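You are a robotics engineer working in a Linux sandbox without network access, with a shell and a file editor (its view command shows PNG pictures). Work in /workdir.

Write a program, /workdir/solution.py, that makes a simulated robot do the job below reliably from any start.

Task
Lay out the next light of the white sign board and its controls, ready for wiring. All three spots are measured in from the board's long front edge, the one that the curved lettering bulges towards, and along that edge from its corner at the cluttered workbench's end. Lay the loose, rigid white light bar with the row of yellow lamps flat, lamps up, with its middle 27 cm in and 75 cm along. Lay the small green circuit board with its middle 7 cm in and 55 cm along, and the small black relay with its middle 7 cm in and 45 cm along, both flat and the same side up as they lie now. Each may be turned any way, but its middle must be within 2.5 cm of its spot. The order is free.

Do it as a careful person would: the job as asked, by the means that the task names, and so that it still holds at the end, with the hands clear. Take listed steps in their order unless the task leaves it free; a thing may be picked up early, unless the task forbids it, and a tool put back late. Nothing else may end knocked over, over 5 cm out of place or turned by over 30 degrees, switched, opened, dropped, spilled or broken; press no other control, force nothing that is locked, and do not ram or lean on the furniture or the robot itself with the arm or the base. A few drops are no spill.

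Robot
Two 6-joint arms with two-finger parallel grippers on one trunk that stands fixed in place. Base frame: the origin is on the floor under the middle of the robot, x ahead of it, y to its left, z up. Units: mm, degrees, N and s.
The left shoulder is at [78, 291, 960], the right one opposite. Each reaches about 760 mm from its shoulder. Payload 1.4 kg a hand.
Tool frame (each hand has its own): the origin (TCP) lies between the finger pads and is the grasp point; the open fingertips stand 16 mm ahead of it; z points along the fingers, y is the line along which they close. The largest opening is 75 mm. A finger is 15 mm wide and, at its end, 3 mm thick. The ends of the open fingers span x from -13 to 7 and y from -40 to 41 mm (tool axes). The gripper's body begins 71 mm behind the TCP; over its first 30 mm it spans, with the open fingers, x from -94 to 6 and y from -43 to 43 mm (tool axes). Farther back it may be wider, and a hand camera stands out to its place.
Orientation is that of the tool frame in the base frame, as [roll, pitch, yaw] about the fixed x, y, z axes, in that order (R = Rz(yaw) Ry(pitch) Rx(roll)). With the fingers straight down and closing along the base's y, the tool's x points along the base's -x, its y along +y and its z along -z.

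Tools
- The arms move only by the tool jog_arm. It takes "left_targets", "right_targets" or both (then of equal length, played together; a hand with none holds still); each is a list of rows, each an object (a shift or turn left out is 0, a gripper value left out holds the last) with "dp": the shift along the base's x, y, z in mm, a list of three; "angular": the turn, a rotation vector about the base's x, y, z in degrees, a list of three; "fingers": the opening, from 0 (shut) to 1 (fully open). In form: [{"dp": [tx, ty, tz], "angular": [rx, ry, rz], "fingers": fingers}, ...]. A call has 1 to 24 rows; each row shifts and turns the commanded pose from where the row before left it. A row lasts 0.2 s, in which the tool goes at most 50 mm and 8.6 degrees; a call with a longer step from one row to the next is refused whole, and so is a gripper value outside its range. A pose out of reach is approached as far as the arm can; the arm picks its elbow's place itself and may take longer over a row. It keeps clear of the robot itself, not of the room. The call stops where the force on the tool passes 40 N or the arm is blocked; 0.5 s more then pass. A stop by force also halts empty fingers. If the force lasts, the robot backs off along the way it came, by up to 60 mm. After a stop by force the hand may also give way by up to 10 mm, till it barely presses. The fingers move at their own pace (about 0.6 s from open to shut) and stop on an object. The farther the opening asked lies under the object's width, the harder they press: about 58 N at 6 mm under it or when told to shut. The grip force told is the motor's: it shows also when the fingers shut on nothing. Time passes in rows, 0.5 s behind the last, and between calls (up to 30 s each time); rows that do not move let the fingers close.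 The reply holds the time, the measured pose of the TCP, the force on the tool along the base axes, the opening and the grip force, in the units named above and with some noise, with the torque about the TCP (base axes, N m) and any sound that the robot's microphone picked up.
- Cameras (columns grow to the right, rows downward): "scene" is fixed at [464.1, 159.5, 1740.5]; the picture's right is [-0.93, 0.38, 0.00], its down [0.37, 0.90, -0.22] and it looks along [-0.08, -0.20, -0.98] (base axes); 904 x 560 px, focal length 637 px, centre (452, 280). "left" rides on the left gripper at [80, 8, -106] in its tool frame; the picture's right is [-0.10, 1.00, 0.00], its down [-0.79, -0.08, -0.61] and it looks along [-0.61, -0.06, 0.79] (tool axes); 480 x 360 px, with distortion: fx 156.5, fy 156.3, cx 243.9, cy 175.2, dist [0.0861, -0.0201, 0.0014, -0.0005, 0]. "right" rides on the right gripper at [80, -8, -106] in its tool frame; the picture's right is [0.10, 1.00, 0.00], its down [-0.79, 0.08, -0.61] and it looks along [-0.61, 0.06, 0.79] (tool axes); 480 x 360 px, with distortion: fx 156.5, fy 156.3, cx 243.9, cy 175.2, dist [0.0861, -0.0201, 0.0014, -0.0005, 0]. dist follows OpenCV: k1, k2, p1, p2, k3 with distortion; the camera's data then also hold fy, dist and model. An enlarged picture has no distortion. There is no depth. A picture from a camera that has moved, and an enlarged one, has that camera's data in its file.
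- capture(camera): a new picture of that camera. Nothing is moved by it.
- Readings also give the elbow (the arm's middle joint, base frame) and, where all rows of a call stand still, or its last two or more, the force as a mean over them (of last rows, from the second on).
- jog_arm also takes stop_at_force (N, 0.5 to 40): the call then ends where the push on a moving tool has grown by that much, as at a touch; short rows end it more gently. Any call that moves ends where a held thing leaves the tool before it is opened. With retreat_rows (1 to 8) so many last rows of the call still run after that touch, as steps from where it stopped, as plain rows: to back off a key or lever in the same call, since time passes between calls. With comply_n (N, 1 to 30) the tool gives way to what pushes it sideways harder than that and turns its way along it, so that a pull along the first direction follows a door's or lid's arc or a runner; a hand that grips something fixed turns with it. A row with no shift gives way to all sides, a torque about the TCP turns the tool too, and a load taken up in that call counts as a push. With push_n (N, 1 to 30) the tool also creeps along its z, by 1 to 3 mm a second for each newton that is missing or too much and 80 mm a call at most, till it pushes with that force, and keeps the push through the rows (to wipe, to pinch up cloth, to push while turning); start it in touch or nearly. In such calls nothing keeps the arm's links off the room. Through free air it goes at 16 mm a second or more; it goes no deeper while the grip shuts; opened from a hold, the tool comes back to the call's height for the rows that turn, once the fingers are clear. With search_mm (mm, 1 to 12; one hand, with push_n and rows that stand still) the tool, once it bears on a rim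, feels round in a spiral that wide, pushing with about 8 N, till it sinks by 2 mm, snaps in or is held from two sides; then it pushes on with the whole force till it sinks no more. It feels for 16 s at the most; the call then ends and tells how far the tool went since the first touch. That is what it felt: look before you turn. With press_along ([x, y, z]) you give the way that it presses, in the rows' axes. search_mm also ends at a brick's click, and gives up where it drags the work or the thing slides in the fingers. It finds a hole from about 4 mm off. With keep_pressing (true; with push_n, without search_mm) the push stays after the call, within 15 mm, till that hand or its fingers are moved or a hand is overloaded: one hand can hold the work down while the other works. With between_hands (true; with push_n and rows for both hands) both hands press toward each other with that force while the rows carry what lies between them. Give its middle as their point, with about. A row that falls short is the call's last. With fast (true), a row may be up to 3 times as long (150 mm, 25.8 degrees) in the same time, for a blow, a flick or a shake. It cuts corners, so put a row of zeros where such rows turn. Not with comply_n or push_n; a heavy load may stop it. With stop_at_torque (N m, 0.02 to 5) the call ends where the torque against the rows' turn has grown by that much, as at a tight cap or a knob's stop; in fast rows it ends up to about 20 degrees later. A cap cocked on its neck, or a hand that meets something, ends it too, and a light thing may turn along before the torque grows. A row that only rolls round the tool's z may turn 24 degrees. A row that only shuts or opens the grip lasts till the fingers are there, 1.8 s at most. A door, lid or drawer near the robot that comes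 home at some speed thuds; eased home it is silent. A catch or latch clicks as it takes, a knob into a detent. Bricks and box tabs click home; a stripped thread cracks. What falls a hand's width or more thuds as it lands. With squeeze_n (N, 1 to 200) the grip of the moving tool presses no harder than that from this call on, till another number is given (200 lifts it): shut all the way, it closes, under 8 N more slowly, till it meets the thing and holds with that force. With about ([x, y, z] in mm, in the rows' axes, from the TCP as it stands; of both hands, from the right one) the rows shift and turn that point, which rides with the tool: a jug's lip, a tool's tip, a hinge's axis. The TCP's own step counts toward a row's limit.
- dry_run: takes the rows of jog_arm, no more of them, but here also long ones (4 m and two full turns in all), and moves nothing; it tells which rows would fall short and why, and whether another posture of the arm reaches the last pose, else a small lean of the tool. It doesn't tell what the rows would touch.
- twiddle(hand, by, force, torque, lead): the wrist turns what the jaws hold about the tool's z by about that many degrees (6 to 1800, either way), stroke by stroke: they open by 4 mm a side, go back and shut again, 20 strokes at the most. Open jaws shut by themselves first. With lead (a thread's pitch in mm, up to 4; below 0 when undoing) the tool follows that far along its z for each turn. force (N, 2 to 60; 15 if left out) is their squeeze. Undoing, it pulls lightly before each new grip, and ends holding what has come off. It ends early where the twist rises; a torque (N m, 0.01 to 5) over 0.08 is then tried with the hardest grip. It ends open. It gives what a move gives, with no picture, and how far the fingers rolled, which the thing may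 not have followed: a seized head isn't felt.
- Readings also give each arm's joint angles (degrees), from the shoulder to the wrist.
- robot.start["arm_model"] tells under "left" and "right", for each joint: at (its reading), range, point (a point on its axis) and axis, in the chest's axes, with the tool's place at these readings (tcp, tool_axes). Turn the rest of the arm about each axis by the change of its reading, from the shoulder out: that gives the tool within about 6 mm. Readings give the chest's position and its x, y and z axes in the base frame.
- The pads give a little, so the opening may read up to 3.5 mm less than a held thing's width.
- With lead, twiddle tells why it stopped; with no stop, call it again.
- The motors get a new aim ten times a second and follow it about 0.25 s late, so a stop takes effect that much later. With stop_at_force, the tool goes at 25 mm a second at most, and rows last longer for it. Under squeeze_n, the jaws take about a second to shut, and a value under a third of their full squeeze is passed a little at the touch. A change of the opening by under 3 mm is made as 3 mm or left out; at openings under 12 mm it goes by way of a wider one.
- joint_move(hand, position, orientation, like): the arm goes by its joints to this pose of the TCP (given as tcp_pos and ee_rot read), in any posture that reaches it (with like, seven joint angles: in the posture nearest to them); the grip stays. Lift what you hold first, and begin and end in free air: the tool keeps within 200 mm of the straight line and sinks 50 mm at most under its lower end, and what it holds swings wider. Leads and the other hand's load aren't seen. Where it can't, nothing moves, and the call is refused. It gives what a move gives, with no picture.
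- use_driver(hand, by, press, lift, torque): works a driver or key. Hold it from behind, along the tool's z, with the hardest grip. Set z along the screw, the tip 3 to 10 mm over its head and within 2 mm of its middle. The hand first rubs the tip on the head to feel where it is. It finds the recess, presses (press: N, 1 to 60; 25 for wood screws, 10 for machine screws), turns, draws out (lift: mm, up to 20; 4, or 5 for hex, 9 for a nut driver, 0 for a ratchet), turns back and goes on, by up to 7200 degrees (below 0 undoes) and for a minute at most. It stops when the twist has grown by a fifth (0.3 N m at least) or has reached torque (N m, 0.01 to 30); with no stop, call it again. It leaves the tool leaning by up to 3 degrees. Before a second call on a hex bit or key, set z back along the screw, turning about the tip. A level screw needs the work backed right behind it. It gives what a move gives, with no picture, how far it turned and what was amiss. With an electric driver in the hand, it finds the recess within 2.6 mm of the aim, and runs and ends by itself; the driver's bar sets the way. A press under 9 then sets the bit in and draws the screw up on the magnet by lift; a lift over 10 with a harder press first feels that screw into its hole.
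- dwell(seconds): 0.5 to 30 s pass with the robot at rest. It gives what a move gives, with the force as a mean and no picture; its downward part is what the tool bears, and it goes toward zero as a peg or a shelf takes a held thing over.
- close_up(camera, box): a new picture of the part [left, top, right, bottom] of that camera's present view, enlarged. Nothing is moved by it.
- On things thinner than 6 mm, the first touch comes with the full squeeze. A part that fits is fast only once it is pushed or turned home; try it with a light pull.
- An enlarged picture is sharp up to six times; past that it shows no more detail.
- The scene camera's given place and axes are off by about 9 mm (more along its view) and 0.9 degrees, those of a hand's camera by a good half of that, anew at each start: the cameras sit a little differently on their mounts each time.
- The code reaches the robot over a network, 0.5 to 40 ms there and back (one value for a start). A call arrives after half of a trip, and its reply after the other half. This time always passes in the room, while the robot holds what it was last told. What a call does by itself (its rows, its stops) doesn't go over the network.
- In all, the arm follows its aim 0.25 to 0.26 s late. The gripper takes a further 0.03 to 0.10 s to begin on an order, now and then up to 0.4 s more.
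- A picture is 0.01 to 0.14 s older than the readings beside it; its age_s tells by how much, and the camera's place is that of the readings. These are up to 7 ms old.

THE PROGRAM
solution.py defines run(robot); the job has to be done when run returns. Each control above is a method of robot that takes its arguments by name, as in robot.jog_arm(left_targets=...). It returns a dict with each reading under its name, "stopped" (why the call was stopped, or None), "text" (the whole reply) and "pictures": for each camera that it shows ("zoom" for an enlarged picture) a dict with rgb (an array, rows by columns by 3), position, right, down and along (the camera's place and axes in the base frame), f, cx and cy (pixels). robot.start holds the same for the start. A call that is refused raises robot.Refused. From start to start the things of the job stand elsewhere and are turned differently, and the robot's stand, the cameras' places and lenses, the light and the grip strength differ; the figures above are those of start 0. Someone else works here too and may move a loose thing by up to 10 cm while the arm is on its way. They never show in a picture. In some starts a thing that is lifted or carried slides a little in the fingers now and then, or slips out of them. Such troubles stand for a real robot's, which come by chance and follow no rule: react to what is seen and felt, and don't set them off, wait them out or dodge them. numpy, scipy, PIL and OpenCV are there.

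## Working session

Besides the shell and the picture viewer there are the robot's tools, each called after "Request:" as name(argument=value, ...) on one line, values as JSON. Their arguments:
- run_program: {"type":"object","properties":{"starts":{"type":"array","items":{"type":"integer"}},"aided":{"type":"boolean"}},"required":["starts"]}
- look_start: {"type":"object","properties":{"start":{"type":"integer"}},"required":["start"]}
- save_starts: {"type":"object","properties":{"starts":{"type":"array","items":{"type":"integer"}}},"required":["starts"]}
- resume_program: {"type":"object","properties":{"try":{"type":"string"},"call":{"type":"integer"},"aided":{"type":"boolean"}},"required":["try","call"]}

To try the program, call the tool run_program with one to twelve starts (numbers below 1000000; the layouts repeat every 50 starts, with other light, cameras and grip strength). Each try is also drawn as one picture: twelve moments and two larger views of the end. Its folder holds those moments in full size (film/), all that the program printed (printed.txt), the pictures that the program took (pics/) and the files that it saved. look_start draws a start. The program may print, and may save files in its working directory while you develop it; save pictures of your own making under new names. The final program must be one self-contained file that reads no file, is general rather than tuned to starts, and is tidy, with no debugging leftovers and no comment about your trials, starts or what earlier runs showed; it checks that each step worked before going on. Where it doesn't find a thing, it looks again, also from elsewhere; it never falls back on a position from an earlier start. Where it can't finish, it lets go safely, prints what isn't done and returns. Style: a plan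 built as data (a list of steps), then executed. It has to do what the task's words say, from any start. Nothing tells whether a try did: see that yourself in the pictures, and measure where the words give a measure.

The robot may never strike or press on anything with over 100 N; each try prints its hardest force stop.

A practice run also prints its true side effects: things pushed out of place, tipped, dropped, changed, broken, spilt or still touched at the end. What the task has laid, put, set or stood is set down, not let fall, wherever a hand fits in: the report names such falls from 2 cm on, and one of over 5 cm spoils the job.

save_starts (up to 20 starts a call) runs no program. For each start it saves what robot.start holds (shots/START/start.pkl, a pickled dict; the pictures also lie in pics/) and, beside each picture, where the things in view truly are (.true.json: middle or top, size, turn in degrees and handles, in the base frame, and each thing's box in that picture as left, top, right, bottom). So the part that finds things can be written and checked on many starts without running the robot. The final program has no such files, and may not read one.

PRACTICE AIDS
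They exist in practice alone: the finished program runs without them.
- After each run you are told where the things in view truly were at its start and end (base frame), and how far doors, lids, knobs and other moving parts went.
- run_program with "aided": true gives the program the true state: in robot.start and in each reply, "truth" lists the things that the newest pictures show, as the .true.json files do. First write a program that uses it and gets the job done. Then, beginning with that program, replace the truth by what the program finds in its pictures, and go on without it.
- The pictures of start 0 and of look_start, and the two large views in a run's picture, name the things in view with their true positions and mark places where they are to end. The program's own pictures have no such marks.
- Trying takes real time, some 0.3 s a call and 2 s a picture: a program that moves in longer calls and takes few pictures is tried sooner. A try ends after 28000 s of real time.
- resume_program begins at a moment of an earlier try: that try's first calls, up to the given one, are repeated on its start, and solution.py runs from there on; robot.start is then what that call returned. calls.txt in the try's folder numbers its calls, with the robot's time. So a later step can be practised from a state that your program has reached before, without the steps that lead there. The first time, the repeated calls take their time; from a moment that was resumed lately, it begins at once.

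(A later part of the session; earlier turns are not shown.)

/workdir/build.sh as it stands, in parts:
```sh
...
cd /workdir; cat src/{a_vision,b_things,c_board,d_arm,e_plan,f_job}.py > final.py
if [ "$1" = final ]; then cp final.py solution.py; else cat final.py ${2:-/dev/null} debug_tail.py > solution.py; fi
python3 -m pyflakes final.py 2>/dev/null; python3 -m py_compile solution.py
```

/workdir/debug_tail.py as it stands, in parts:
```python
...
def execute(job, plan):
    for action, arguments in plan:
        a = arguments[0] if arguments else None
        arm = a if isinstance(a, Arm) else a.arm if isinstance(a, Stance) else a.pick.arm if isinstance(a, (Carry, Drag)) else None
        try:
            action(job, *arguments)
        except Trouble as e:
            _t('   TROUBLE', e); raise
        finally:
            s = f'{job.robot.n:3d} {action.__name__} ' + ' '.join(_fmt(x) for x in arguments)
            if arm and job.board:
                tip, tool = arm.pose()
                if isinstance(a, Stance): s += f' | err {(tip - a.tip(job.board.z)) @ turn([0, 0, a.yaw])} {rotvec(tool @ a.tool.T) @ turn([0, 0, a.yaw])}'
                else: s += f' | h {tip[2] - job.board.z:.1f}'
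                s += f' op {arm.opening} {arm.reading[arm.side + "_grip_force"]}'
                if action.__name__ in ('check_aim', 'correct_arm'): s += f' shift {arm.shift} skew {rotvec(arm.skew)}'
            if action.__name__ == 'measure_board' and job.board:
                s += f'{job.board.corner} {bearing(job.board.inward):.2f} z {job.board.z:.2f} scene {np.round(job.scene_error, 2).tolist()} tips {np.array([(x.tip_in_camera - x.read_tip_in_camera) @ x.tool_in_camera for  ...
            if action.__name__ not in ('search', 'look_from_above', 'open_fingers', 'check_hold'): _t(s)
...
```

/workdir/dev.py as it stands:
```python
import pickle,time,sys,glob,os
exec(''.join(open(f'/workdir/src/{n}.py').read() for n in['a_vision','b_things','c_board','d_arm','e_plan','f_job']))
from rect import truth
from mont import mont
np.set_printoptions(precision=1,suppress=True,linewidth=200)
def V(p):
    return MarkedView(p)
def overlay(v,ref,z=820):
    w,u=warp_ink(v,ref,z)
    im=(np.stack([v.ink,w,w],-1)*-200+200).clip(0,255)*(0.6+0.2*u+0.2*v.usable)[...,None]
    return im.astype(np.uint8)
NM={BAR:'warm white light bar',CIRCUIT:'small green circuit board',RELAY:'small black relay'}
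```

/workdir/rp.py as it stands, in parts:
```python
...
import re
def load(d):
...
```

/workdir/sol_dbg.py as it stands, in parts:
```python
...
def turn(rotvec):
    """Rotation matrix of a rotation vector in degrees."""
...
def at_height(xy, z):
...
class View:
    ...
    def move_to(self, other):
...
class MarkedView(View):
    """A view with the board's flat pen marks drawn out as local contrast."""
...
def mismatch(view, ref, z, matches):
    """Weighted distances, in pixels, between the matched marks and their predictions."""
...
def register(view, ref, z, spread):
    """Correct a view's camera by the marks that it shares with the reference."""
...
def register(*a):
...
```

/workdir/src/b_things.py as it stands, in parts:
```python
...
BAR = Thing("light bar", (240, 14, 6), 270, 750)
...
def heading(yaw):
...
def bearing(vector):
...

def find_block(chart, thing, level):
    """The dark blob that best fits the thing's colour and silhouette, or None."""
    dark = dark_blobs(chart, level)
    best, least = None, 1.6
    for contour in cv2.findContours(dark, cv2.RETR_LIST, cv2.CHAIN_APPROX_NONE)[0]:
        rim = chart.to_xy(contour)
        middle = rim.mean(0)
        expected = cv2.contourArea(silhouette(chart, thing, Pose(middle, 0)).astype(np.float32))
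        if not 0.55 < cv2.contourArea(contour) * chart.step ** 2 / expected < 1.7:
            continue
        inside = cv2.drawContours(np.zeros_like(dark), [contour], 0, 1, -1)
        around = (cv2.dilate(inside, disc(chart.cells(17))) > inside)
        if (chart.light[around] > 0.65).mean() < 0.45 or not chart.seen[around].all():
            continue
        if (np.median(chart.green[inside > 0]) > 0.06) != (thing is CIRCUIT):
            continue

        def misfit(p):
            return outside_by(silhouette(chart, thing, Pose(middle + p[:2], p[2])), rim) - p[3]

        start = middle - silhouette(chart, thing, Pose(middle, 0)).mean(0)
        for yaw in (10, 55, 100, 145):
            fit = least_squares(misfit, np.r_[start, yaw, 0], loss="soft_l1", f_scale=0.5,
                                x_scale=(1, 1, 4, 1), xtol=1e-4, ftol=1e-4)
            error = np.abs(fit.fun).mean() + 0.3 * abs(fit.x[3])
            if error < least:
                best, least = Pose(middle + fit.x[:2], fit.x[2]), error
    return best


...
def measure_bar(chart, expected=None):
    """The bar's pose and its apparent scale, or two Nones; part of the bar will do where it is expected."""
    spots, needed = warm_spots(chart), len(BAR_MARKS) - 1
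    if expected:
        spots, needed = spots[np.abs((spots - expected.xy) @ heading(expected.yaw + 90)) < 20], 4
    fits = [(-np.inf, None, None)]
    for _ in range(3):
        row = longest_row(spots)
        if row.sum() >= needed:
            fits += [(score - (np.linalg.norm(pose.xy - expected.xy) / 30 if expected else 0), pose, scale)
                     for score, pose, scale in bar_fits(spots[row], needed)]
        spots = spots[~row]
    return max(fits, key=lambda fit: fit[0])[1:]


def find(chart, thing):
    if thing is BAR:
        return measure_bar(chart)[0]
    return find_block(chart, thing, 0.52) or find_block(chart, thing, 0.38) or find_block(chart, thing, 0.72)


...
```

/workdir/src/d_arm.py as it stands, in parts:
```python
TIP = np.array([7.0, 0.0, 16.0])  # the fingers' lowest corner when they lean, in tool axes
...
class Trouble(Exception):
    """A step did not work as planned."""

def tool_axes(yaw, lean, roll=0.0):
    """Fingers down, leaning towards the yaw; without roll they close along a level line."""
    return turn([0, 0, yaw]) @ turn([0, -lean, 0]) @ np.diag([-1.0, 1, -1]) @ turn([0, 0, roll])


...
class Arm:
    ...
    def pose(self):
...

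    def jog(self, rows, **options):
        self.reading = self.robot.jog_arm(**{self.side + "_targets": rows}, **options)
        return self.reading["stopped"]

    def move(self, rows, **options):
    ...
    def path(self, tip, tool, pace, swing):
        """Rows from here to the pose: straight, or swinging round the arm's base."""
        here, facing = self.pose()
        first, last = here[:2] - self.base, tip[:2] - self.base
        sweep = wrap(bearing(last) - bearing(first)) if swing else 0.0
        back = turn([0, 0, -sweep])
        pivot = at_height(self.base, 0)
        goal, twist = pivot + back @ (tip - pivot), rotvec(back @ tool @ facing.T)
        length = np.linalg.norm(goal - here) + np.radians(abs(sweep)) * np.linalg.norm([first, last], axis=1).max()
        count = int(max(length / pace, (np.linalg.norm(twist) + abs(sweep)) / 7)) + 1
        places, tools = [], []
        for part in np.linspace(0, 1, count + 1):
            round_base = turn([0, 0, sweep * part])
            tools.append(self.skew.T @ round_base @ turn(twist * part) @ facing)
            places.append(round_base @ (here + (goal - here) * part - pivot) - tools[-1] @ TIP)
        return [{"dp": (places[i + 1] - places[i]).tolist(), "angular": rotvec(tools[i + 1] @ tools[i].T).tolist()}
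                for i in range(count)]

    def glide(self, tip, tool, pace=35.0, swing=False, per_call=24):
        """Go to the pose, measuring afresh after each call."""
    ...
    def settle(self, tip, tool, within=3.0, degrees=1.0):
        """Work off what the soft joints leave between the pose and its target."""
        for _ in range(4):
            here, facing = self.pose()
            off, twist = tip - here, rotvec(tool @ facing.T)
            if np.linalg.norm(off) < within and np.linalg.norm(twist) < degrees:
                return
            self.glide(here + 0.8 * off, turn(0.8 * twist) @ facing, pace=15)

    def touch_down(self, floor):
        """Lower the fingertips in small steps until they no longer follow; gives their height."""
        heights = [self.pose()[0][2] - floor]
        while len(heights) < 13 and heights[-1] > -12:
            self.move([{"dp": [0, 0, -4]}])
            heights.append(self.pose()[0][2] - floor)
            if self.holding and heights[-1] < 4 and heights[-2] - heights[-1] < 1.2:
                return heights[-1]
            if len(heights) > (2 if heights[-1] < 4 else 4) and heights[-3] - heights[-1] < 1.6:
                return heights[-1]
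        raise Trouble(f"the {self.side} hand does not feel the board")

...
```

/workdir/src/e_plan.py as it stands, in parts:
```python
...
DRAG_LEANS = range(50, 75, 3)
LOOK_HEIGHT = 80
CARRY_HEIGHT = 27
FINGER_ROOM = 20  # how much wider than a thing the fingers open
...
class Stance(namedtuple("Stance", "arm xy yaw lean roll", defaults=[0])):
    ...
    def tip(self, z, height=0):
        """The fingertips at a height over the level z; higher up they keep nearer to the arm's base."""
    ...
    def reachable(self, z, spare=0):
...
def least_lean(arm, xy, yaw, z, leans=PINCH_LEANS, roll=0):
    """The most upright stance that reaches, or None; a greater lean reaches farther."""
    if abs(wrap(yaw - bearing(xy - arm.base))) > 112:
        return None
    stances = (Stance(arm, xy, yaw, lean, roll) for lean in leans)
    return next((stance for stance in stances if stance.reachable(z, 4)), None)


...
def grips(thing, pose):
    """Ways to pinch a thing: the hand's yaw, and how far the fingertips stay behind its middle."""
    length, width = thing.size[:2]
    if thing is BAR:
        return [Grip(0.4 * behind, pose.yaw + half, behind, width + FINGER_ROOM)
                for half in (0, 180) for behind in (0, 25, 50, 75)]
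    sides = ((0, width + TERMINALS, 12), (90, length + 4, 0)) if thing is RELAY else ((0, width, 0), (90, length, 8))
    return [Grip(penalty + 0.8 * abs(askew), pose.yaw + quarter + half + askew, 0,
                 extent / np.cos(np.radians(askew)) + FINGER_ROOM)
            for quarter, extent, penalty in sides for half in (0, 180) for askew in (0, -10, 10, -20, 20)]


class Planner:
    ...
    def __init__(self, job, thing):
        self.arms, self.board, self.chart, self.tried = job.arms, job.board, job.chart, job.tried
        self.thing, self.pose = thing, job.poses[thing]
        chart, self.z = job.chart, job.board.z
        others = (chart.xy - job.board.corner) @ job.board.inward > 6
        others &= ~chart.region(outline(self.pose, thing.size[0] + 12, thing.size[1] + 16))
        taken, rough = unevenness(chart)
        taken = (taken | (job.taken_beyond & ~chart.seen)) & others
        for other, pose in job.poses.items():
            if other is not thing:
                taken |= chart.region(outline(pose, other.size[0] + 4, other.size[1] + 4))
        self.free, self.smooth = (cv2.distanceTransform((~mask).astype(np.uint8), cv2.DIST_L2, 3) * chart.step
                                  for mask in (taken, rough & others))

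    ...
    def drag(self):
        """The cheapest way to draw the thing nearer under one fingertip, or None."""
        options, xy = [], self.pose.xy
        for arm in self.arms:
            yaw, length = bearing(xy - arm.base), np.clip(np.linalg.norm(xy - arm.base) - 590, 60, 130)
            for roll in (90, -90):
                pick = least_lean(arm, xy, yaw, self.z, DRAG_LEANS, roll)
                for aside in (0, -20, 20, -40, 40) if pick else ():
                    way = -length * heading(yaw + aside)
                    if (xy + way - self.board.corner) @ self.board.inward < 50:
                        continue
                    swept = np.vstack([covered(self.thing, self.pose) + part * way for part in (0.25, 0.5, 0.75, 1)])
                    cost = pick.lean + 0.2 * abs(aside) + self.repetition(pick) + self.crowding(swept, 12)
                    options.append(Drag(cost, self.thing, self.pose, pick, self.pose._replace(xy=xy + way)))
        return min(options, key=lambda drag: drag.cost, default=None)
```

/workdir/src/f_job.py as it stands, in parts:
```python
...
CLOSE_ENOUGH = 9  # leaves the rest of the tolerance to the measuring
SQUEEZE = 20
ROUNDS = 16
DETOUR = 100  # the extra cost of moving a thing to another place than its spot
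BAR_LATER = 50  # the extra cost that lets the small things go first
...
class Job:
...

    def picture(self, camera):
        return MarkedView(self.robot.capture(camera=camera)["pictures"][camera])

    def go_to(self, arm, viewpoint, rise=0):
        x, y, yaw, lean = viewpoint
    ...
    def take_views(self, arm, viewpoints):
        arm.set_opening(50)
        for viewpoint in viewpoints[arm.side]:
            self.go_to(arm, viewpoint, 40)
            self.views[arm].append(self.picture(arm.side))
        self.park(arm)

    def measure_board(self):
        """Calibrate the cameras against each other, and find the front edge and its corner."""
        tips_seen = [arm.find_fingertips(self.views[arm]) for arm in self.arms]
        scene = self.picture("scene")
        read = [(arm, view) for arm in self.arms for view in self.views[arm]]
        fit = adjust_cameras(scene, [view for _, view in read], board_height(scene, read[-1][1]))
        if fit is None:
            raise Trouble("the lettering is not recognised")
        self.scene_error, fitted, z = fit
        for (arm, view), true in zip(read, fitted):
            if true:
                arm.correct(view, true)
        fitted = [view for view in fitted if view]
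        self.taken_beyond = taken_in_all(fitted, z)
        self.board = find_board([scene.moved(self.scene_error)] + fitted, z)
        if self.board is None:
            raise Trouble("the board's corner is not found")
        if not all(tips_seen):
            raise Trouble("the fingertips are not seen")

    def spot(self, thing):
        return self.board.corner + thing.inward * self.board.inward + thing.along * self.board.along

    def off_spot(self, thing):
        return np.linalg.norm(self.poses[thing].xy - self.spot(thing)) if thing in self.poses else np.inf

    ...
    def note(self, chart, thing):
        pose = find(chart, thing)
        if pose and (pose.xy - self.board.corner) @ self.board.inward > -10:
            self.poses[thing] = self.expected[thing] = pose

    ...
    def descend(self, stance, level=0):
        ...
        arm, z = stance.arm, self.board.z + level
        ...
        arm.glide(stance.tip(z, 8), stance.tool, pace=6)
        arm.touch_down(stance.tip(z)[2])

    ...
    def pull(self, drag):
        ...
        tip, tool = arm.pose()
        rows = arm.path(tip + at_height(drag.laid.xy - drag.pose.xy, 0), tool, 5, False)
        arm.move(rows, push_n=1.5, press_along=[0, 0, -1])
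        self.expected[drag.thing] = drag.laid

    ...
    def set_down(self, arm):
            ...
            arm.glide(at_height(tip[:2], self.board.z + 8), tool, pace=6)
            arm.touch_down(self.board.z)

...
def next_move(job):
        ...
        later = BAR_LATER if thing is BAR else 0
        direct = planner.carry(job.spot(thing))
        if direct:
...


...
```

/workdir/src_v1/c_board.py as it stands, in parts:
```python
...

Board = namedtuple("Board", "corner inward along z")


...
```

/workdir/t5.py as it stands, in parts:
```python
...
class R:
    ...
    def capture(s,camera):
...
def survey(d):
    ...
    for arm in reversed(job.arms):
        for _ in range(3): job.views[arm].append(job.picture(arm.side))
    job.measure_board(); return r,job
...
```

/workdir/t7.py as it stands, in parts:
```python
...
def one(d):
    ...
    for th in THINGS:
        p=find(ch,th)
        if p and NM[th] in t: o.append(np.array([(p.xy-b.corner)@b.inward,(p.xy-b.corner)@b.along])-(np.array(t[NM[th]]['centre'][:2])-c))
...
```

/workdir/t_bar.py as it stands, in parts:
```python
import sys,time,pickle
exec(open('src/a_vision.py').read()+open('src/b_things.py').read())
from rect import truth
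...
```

```bash
cd /workdir && cat > t12.py <<'E'
from rp import *
ims=[]
for d,a,b in (('008_start19',60,62),('008_start18',23,25),('008_start52',116,118)):
    P,C,T,z,sb=load('runs/'+d); row=[]
    a=max(k for k in P if k<b)
    for n in (a,b):
        v=V(P[n]); t,m,g=register(v,sb(n),z,SEARCH_SPREAD); print(d,n,g,len(m.pixels),v.move_to(t),np.median(np.linalg.norm(mismatch(t,sb(n),z,m),axis=1)).round(3))
        im=overlay(t,sb(n),z)
        for p,e in zip(m.pixels,np.linalg.norm(mismatch(t,sb(n),z,m),axis=1)): cv2.circle(im,tuple(map(int,p)),2,(0,160,0) if e<.4 else (255,0,255),-1)
        row.append(im)
    row.append(v.rgb[...,::-1]); ims.append(np.hstack(row))
cv2.imwrite('my/a.png',np.vstack(ims))
E
python3 t12.py
```

```text
008_start19 60 80 86 [-6.9 -1.9  5.8  0.2 -3.9  0.9] 0.091
008_start19 62 70 77 [-3.  -1.1 11.5  0.7 -5.1  0.7] 0.101
008_start18 23 84 92 [  6.8 -11.2  -9.6  -0.4   3.   -5. ] 0.111
008_start18 25 75 83 [  2.6 -12.2 -14.4  -0.8   4.1  -5.2] 0.12
008_start52 116 46 68 [-15.5   5.3   6.6   1.4  -2.7   0.7] 0.168
008_start52 118 61 68 [-11.6   5.   22.6   1.5  -5.5   0.5] 0.075
```

View /workdir/my/a.png

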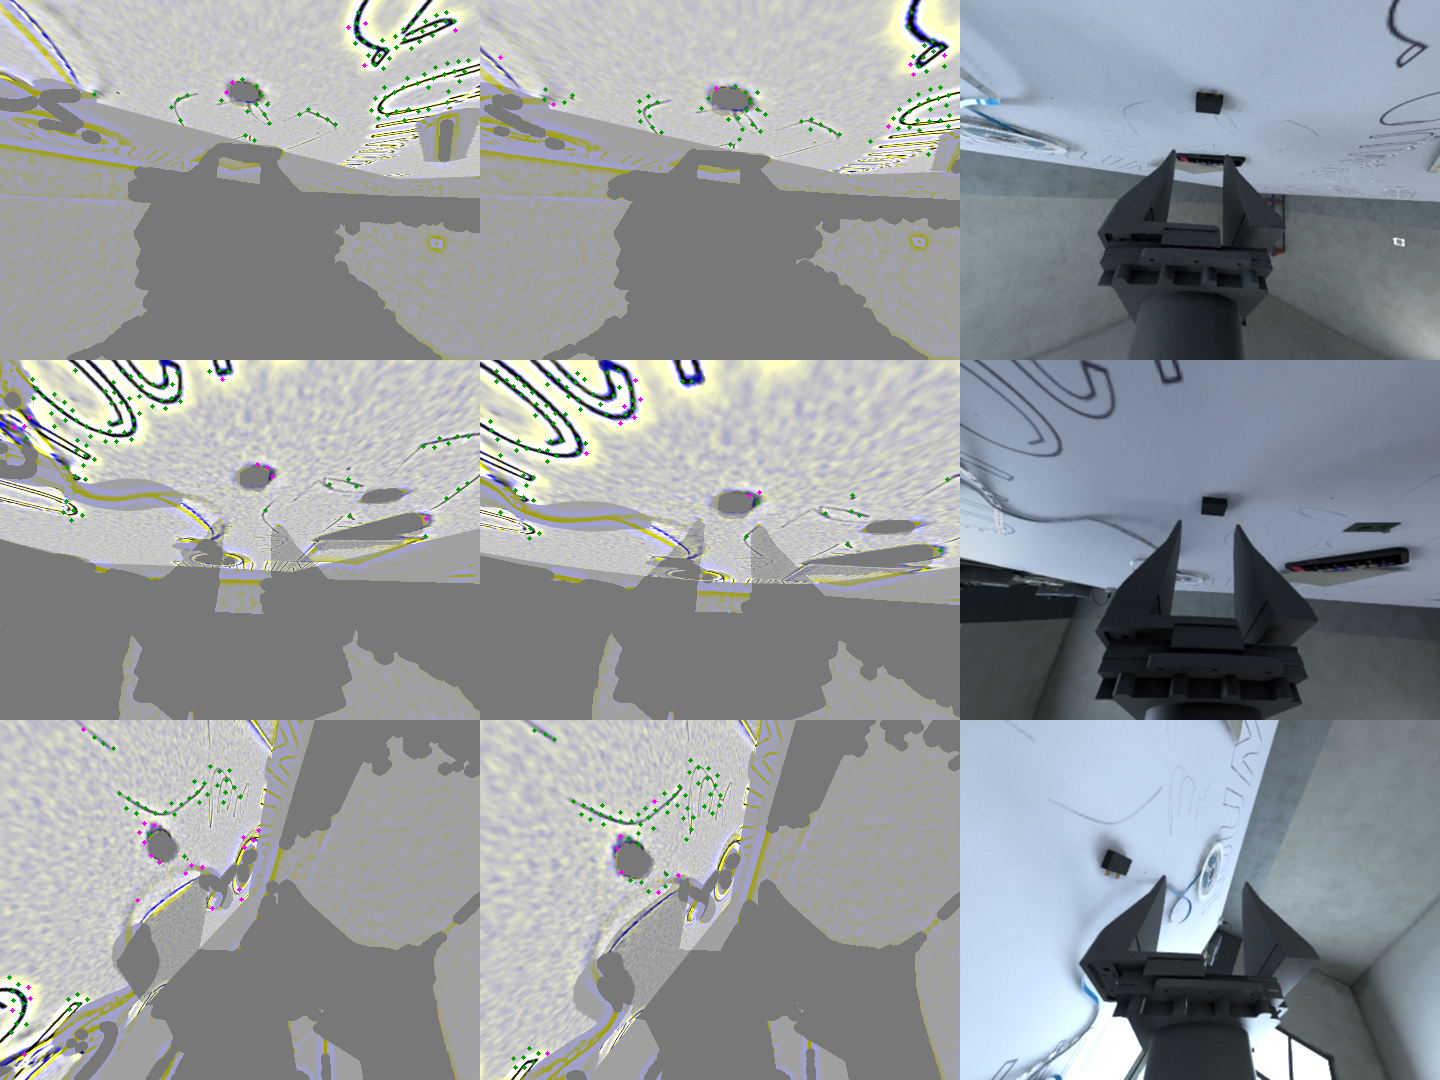

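```bash
cd /workdir && cat > solution.py <<'E'
import pickle
def run(robot):
    L=[]
    def cap(t): L.append((t,robot.capture(camera='right')['pictures']['right']))
    cap('now')
    for s in (0.5,0.5,2): robot.dwell(seconds=s); cap(f'dwell {s}')
    for dz in (-3,-3,-3,-6,6,6):
        robot.jog_arm(right_targets=[{'dp':[0,0,dz]}]); cap(f'dz {dz}')
    pickle.dump(L,open('p.pkl','wb'))
E
```

```text
(no output)
```

Request:
resume_program(try="008_start19", call=61)

```text
start 19: the program ran to its end; ended at 114 s after 19 calls; force stops 0; side effects: none; picture: runs/011_start19/film.png
truly, at the start (base frame, mm): small green circuit board middle [577.0, -17.0, 824.0], turned 129.0 degrees; sign board top [740.0, 0.0, 820.0], turned -90.0 degrees; small black relay middle [632.0, -29.0, 824.0], turned 38.0 degrees; warm white light bar middle [483.0, 294.0, 824.0], turned -90.0 degrees; curled blue liner scrap middle [505.0, -319.0, 834.0], its own corners [[538.0, -392.0, 837.0], [535.0, -289.0, 829.0], [539.0, -287.0, 827.0], [538.0, -387.0, 837.0]], 66% lying open; self-adhesive light strip middle [634.0, -290.0, 829.0], its own corners [[602.0, -295.0, 821.0], [981.0, -155.0, 823.0], [981.0, -155.0, 829.0], [601.0, -299.0, 821.0]], 98% lying open; blue backing liner middle [635.0, -290.0, 829.0], its own corners [[562.0, -279.0, 826.0], [980.0, -154.0, 823.0], [980.0, -154.0, 829.0], [561.0, -283.0, 822.0]], 99% lying open
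truly, at the end (base frame, mm): small green circuit board middle [399.0, -66.0, 824.0], turned 133.0 degrees; sign board top [740.0, 0.0, 820.0], turned -90.0 degrees; small black relay middle [632.0, -29.0, 824.0], turned 38.0 degrees; warm white light bar middle [483.0, 294.0, 824.0], turned -90.0 degrees; black smartphone middle [793.0, 127.0, 825.0], turned -134.0 degrees; self-adhesive light strip middle [634.0, -290.0, 829.0], its own corners [[602.0, -295.0, 821.0], [981.0, -155.0, 823.0], [981.0, -155.0, 829.0], [601.0, -299.0, 821.0]], 98% lying open; blue backing liner middle [635.0, -290.0, 829.0], its own corners [[562.0, -279.0, 826.0], [980.0, -154.0, 823.0], [980.0, -154.0, 829.0], [561.0, -283.0, 822.0]], 99% lying open; curled blue liner scrap middle [505.0, -319.0, 834.0], its own corners [[538.0, -392.0, 837.0], [535.0, -289.0, 829.0], [539.0, -287.0, 827.0], [538.0, -387.0, 837.0]], 66% lying open; silver foil pouch middle [915.0, 162.0, 825.0]; light strip reel middle [1009.0, -199.0, 826.0], turned -90.0 degrees
```

```bash
cd /workdir && cat > t13.py <<'E'
from rp import *
P,C,T,z,sb=load('runs/008_start19')
for t,p in pickle.load(open('runs/011_start19/p.pkl','rb')):
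    v=V(p); f,m,g=register(v,sb(61),z,SEARCH_SPREAD); print(t,g,p['age_s'],v.place,v.move_to(f))
E
python3 t13.py
```

```text
now 66 0.049 [ 534.5 -118.   896.5] [-3.4 -1.  12.   0.7 -5.2  0.7]
dwell 0.5 62 0.044 [ 533.8 -118.2  895.6] [-7.7 -3.2  4.8  0.2 -3.8  0.8]
dwell 0.5 67 0.039 [ 533.7 -118.2  895.5] [-7.4 -3.1  4.9  0.2 -3.8  0.8]
dwell 2 71 0.032 [ 533.6 -118.2  895.3] [-7.6 -3.1  5.   0.2 -3.8  0.8]
dz -3 68 0.037 [ 533.7 -118.3  893.1] [-7.7 -3.   5.2  0.1 -3.8  0.8]
dz -3 65 0.03 [ 533.8 -118.2  891.1] [-7.3 -3.3  5.2  0.2 -3.8  0.9]
dz -3 54 0.024 [ 534.  -118.   888.8] [-7.7 -3.1  5.1  0.2 -3.9  0.8]
dz -6 66 0.051 [ 534.  -118.8  884.1] [-7.2 -2.1  6.   0.2 -3.9  0.9]
dz 6 58 0.045 [ 532.7 -119.   884.1] [-8.1 -2.8  5.1  0.2 -3.9  0.8]
dz 6 67 0.05 [ 533.  -118.7  888.5] [-8.6 -3.2  4.6  0.1 -3.7  0.8]
```

```bash
cd /workdir && rm -rf src_v2 && cp -r src src_v2 && python3 - <<'E'
import re
def sub(f,a,b):
    s=open('src/'+f).read(); assert s.count(a)==1,(f,a,s.count(a)); open('src/'+f,'w').write(s.replace(a,b))
# on-board filter
sub('b_things.py','def find_block(chart, thing, level):\n    """The dark blob that best fits','def find_block(chart, thing, board, level):\n    """The dark blob on the board that best fits')
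sub('b_things.py','        if not 0.55 < cv2.contourArea(contour) * chart.step ** 2 / expected < 1.7:','        if board.depth(middle) < 0 or not 0.55 < cv2.contourArea(contour) * chart.step ** 2 / expected < 1.7:')
sub('b_things.py','''def find(chart, thing):
    if thing is BAR:
        return measure_bar(chart)[0]
    return find_block(chart, thing, 0.52) or find_block(chart, thing, 0.38) or find_block(chart, thing, 0.72)
''','''def find(chart, thing, board):
    if thing is BAR:
        return measure_bar(chart)[0]
    return next(filter(None, (find_block(chart, thing, board, level) for level in (0.52, 0.38, 0.72))), None)
''')
sub('c_board.py','''Board = namedtuple("Board", "corner inward along z")
''','''class Board(namedtuple("Board", "corner inward along z")):
    """The frame in which the task measures."""

    def depth(self, xy):
        """How far in from the front edge places lie."""
        return (xy - self.corner) @ self.inward

    def spot(self, thing):
        return self.corner + thing.inward * self.inward + thing.along * self.along
''')
sub('e_plan.py','others = (chart.xy - job.board.corner) @ job.board.inward > 6','others = job.board.depth(chart.xy) > 6')
sub('e_plan.py','if (xy + way - self.board.corner) @ self.board.inward < 50:','if self.board.depth(xy + way) < 50:')
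sub('f_job.py','''    def spot(self, thing):
        return self.board.corner + thing.inward * self.board.inward + thing.along * self.board.along

''','')
s=open('src/f_job.py').read().replace('self.spot(','self.board.spot(').replace('job.spot(','job.board.spot('); open('src/f_job.py','w').write(s)
sub('f_job.py','''        pose = find(chart, thing)
        if pose and (pose.xy - self.board.corner) @ self.board.inward > -10:
''','''        pose = find(chart, thing, self.board)
        if pose:
''')
# pictures at rest
sub('d_arm.py','''    def jog(self, rows, **options):''','''    def look(self):
        """A picture from the hand's camera, once the soft arm has stopped swinging."""
        self.reading = self.robot.dwell(seconds=0.6)
        return picture(self.robot, self.side)

    def jog(self, rows, **options):''')
sub('d_arm.py','''def tool_axes(''','''def picture(robot, camera):
    return MarkedView(robot.capture(camera=camera)["pictures"][camera])


def tool_axes(''')
sub('f_job.py','''    def picture(self, camera):
        return MarkedView(self.robot.capture(camera=camera)["pictures"][camera])

''','')
s=open('src/f_job.py').read().replace('self.picture(arm.side)','arm.look()').replace('self.picture("scene")','picture(self.robot, "scene")'); open('src/f_job.py','w').write(s)
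# bow
sub('d_arm.py','''        """Rows from here to the pose: straight, or swinging round the arm's base."""''','''        """Rows from here to the pose: straight, or round the arm's base, an empty hand drawn in on the way."""''')
sub('d_arm.py','''        length = np.linalg.norm(goal - here) + np.radians(abs(sweep)) * np.linalg.norm([first, last], axis=1).max()
''','''        radius = np.linalg.norm([first, last], axis=1).max()
        length = np.linalg.norm(goal - here) + np.radians(abs(sweep)) * radius
        bow = np.clip(radius - 450, 0, min(0.1 * length, 60)) if swing and not self.holding else 0
''')
sub('d_arm.py','''            places.append(round_base @ (here + (goal - here) * part - pivot) - tools[-1] @ TIP)
''','''            drawn_in = at_height(-4 * part * (1 - part) * bow * heading(bearing(first)), 0)
            places.append(round_base @ (here + (goal - here) * part + drawn_in - pivot) - tools[-1] @ TIP)
''')
sub('d_arm.py','''            self.glide(here + 0.8 * off, turn(0.8 * twist) @ facing, pace=15)
''','''            self.glide(here + 0.8 * off, turn(0.8 * twist) @ facing, pace=15)
        if np.linalg.norm(tip - self.pose()[0]) > within + 15:
            raise Trouble(f"the {self.side} arm falls short of its place")
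''')
# steered touch-down
sub('d_arm.py','''    def touch_down(self, floor):
        """Lower the fingertips in small steps until they no longer follow; gives their height."""
        heights = [self.pose()[0][2] - floor]
        while len(heights) < 13 and heights[-1] > -12:
            self.move([{"dp": [0, 0, -4]}])
            heights.append(self.pose()[0][2] - floor)
            if self.holding and heights[-1] < 4 and heights[-2] - heights[-1] < 1.2:
                return heights[-1]
            if len(heights) > (2 if heights[-1] < 4 else 4) and heights[-3] - heights[-1] < 1.6:
                return heights[-1]
''','''    def touch_down(self, tip):
        """Lower the fingertips towards a point of contact, in small steps, until they no longer follow."""
        heights = [self.pose()[0][2] - tip[2]]
        while len(heights) < 13 and heights[-1] > -12:
            aside = np.clip(0.5 * (tip - self.pose()[0])[:2], -2.5, 2.5)
            self.move([{"dp": at_height(aside, -4).tolist()}])
            heights.append(self.pose()[0][2] - tip[2])
            if self.holding and heights[-1] < 4 and heights[-2] - heights[-1] < 1.2:
                return
            if len(heights) > (2 if heights[-1] < 4 else 4) and heights[-3] - heights[-1] < 1.6:
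                return
''')
sub('f_job.py','arm.touch_down(stance.tip(z)[2])','arm.touch_down(stance.tip(z))')
sub('f_job.py','arm.touch_down(self.board.z)','arm.touch_down(at_height(tip[:2], self.board.z))')
# drag
sub('f_job.py','''        rows = arm.path(tip + at_height(drag.laid.xy - drag.pose.xy, 0), tool, 5, False)
        arm.move(rows, push_n=1.5, press_along=[0, 0, -1])
''','''        arm.move([{"dp": [0, 0, -DRAG_PRESS]}])
        arm.glide(tip + at_height(drag.laid.xy - drag.pose.xy, 0), tool, pace=6)
''')
sub('f_job.py','SQUEEZE = 20\n','SQUEEZE = 20\nDRAG_PRESS = 8  # how much lower the soft arm is aimed, to keep a fingertip on the thing that it drags\n')
# margins
sub('e_plan.py','stance.reachable(z, 4)','stance.reachable(z, SPARE_REACH)')
sub('e_plan.py','LOOK_HEIGHT = 80\n','SPARE_REACH = 10\nLOOK_HEIGHT = 80\n')
sub('e_plan.py','for askew in (0, -10, 10, -20, 20)]','for askew in (0, -10, 10, -20, 20)\n            if extent * np.tan(np.radians(abs(askew))) < 12]')
# debug
s=open('debug_tail.py').read()
s=s.replace("""                s += f' op {arm.opening}""","""                if action.__name__ == 'pinch': s += f' perr {(tip - a.pick.tip(job.board.z)) @ turn([0, 0, a.pick.yaw])}'
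                s += f' op {arm.opening}""")
open('debug_tail.py','w').write(s)
s=open('t5.py').read().replace('job.picture(arm.side)','picture(r,arm.side)').replace('job.spot','job.board.spot').replace('range(3)','VIEWPOINTS[arm.side]'); open('t5.py','w').write(s)
s=open('t7.py').read().replace('find(ch,th)','find(ch,th,b)'); open('t7.py','w').write(s)
E
./build.sh
```

```text
(no output)
```

Request:
run_program(starts=[18,57,52,17,2,7])

```text
start 18: the program ran to its end; ended at 228 s after 151 calls; force stops 0; side effects: none; picture: runs/012_start18/film.png
truly, at the start (base frame, mm): small green circuit board middle [670.0, 25.0, 824.0], turned 94.0 degrees; sign board top [740.0, -50.0, 820.0], turned -90.0 degrees; small black relay middle [632.0, -148.0, 824.0], turned 174.0 degrees; warm white light bar middle [393.0, 212.0, 823.0], turned -90.0 degrees; curled blue liner scrap middle [505.0, -369.0, 834.0], its own corners [[538.0, -442.0, 837.0], [535.0, -339.0, 829.0], [539.0, -337.0, 827.0], [538.0, -437.0, 837.0]], 66% lying open; self-adhesive light strip middle [633.0, -340.0, 829.0], its own corners [[602.0, -345.0, 821.0], [981.0, -205.0, 823.0], [981.0, -205.0, 829.0], [600.0, -350.0, 821.0]], 98% lying open; blue backing liner middle [635.0, -340.0, 829.0], its own corners [[562.0, -329.0, 826.0], [980.0, -204.0, 823.0], [980.0, -204.0, 829.0], [561.0, -333.0, 822.0]], 99% lying open
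truly, at the end (base frame, mm): small green circuit board middle [399.0, -112.0, 824.0], turned 119.0 degrees; sign board top [740.0, -50.0, 820.0], turned -90.0 degrees; small black relay middle [398.0, -212.0, 824.0], turned -166.0 degrees; warm white light bar middle [598.0, 87.0, 823.0], turned -67.0 degrees; curled blue liner scrap middle [505.0, -369.0, 834.0], its own corners [[538.0, -442.0, 837.0], [535.0, -339.0, 829.0], [539.0, -337.0, 827.0], [538.0, -437.0, 837.0]], 66% lying open
truly, parts that move: black smartphone side button slides from 0 (shut) to 1 (open) mm: -0 at the start, -0 to -0 on the way, -0 at the end
Done: the relay lies 1 mm from its spot.
Done: the circuit board lies 2 mm from its spot.
Done: the light bar lies 3 mm from its spot.

start 57: the program ran to its end; ended at 240 s after 168 calls; force stops 0; side effects: none; picture: runs/012_start57/film.png
truly, at the start (base frame, mm): small green circuit board middle [698.0, -13.0, 824.0], turned -108.0 degrees; sign board top [790.0, 0.0, 820.0], turned -90.0 degrees; small black relay middle [609.0, -137.0, 824.0], turned 119.0 degrees; warm white light bar middle [488.0, 315.0, 823.0], turned -90.0 degrees; curled blue liner scrap middle [555.0, -319.0, 834.0], its own corners [[588.0, -392.0, 837.0], [585.0, -289.0, 829.0], [589.0, -287.0, 827.0], [588.0, -387.0, 837.0]], 66% lying open
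truly, at the end (base frame, mm): small green circuit board middle [448.0, -55.0, 824.0], turned -148.0 degrees; sign board top [790.0, 0.0, 820.0], turned -90.0 degrees; small black relay middle [447.0, -157.0, 824.0], turned 111.0 degrees; warm white light bar middle [654.0, 140.0, 824.0], turned 136.0 degrees; curled blue liner scrap middle [555.0, -319.0, 834.0], its own corners [[588.0, -392.0, 837.0], [585.0, -289.0, 829.0], [589.0, -287.0, 827.0], [588.0, -387.0, 837.0]], 66% lying open
truly, parts that move: black smartphone side button slides from 0 (shut) to 1 (open) mm: -0 at the start, -0 to -0 on the way, -0 at the end
Done: the relay lies 3 mm from its spot.
Done: the circuit board lies 4 mm from its spot.
Done: the light bar lies 7 mm from its spot.

start 52: the program ran to its end; ended at 315 s after 222 calls; force stops 0; side effects: none; picture: runs/012_start52/film.png
truly, at the start (base frame, mm): small green circuit board middle [661.0, -19.0, 824.0], turned -99.0 degrees; sign board top [790.0, -50.0, 820.0], turned -90.0 degrees; small black relay middle [767.0, -164.0, 824.0], turned 59.0 degrees; warm white light bar middle [534.0, 96.0, 824.0], turned -90.0 degrees; curled blue liner scrap middle [555.0, -369.0, 834.0], its own corners [[588.0, -442.0, 837.0], [585.0, -339.0, 829.0], [589.0, -337.0, 827.0], [588.0, -437.0, 837.0]], 66% lying open
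truly, at the end (base frame, mm): small green circuit board middle [446.0, -111.0, 824.0], turned -64.0 degrees; sign board top [790.0, -50.0, 820.0], turned -90.0 degrees; small black relay middle [443.0, -208.0, 824.0], turned 12.0 degrees; warm white light bar middle [649.0, 89.0, 824.0], turned -50.0 degrees; curled blue liner scrap middle [555.0, -369.0, 834.0], its own corners [[588.0, -442.0, 837.0], [585.0, -339.0, 829.0], [589.0, -337.0, 827.0], [588.0, -437.0, 837.0]], 66% lying open
truly, parts that move: black smartphone side button slides from 0 (shut) to 1 (open) mm: -0 at the start, -0 to -0 on the way, -0 at the end
Breaking off: the right arm stopped in row 6 (right hand): the held thing left the tool; the commanded pose is now the measured one
Done: the relay lies 6 mm from its spot.
Done: the circuit board lies 1 mm from its spot.
Done: the light bar lies 2 mm from its spot.

start 17: the program ran to its end; ended at 200 s after 139 calls; force stops 0; side effects: none; picture: runs/012_start17/film.png
truly, at the start (base frame, mm): small green circuit board middle [606.0, 41.0, 824.0], turned -132.0 degrees; sign board top [740.0, -50.0, 820.0], turned -90.0 degrees; small black relay middle [649.0, -16.0, 824.0], turned -33.0 degrees; warm white light bar middle [380.0, 232.0, 823.0], turned -90.0 degrees; curled blue liner scrap middle [505.0, -369.0, 834.0], its own corners [[538.0, -442.0, 837.0], [535.0, -339.0, 829.0], [539.0, -337.0, 827.0], [538.0, -437.0, 837.0]], 66% lying open; self-adhesive light strip middle [633.0, -340.0, 829.0], its own corners [[602.0, -345.0, 821.0], [981.0, -205.0, 823.0], [981.0, -205.0, 829.0], [600.0, -350.0, 821.0]], 98% lying open; blue backing liner middle [635.0, -340.0, 829.0], its own corners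 [[562.0, -329.0, 826.0], [980.0, -204.0, 823.0], [980.0, -204.0, 829.0], [561.0, -333.0, 822.0]], 99% lying open
truly, at the end (base frame, mm): small green circuit board middle [398.0, -116.0, 824.0], turned -142.0 degrees; sign board top [740.0, -50.0, 820.0], turned -90.0 degrees; small black relay middle [395.0, -212.0, 824.0], turned -57.0 degrees; warm white light bar middle [598.0, 87.0, 823.0], turned -67.0 degrees; curled blue liner scrap middle [505.0, -369.0, 834.0], its own corners [[538.0, -442.0, 837.0], [535.0, -339.0, 829.0], [539.0, -337.0, 827.0], [538.0, -437.0, 837.0]], 66% lying open
truly, parts that move: black smartphone side button slides from 0 (shut) to 1 (open) mm: -0 at the start, -0 to -0 on the way, -0 at the end
Done: the relay lies 3 mm from its spot.
Done: the circuit board lies 3 mm from its spot.
Done: the light bar lies 1 mm from its spot.

start 2: the program ran to its end; ended at 259 s after 186 calls; force stops 0; side effects: none; picture: runs/012_start2/film.png
truly, at the start (base frame, mm): small green circuit board middle [661.0, -19.0, 824.0], turned -99.0 degrees; sign board top [790.0, -50.0, 820.0], turned -90.0 degrees; small black relay middle [767.0, -164.0, 824.0], turned 59.0 degrees; warm white light bar middle [534.0, 96.0, 824.0], turned -90.0 degrees; curled blue liner scrap middle [555.0, -369.0, 834.0], its own corners [[588.0, -442.0, 837.0], [585.0, -339.0, 829.0], [589.0, -337.0, 827.0], [588.0, -437.0, 837.0]], 66% lying open; self-adhesive light strip middle [683.0, -340.0, 829.0], its own corners [[652.0, -345.0, 821.0], [1031.0, -205.0, 823.0], [1031.0, -205.0, 829.0], [650.0, -350.0, 821.0]], 98% lying open; blue backing liner middle [685.0, -340.0, 829.0], its own corners [[612.0, -329.0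, 826.0], [1030.0, -204.0, 823.0], [1030.0, -204.0, 829.0], [611.0, -333.0, 822.0]], 99% lying open
truly, at the end (base frame, mm): small green circuit board middle [451.0, -111.0, 824.0], turned -65.0 degrees; sign board top [790.0, -50.0, 820.0], turned -90.0 degrees; small black relay middle [448.0, -208.0, 824.0], turned 13.0 degrees; warm white light bar middle [652.0, 85.0, 823.0], turned -50.0 degrees; curled blue liner scrap middle [555.0, -369.0, 834.0], its own corners [[588.0, -442.0, 837.0], [585.0, -339.0, 829.0], [589.0, -337.0, 827.0], [588.0, -437.0, 837.0]], 65% lying open
Done: the relay lies 5 mm from its spot.
Done: the circuit board lies 4 mm from its spot.
Done: the light bar lies 5 mm from its spot.

start 7: the program ran to its end; ended at 239 s after 169 calls; force stops 0; side effects: none; picture: runs/012_start7/film.png
truly, at the start (base frame, mm): small green circuit board middle [698.0, -13.0, 824.0], turned -108.0 degrees; sign board top [790.0, 0.0, 820.0], turned -90.0 degrees; small black relay middle [609.0, -137.0, 824.0], turned 119.0 degrees; warm white light bar middle [488.0, 315.0, 823.0], turned -90.0 degrees; curled blue liner scrap middle [555.0, -319.0, 834.0], its own corners [[588.0, -392.0, 837.0], [585.0, -289.0, 829.0], [589.0, -287.0, 827.0], [588.0, -387.0, 837.0]], 66% lying open; self-adhesive light strip middle [683.0, -290.0, 829.0], its own corners [[652.0, -295.0, 821.0], [1031.0, -155.0, 823.0], [1031.0, -155.0, 829.0], [650.0, -300.0, 821.0]], 98% lying open; blue backing liner middle [685.0, -290.0, 829.0], its own corners [[612.0, -279.0, 826.0], [1030.0, -154.0, 823.0], [1030.0, -154.0, 829.0], [611.0, -283.0, 822.0]], 99% lying open
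truly, at the end (base frame, mm): small green circuit board middle [449.0, -56.0, 824.0], turned -148.0 degrees; sign board top [790.0, 0.0, 820.0], turned -90.0 degrees; small black relay middle [448.0, -157.0, 824.0], turned 110.0 degrees; warm white light bar middle [651.0, 144.0, 823.0], turned 121.0 degrees; curled blue liner scrap middle [555.0, -319.0, 834.0], its own corners [[588.0, -392.0, 837.0], [585.0, -289.0, 829.0], [589.0, -287.0, 827.0], [588.0, -387.0, 837.0]], 66% lying open
truly, parts that move: black smartphone side button slides from 0 (shut) to 1 (open) mm: -0 at the start, -0 to -0 on the way, -0 at the end
Done: the relay lies 2 mm from its spot.
Done: the circuit board lies 2 mm from its spot.
Done: the light bar lies 4 mm from its spot.
```

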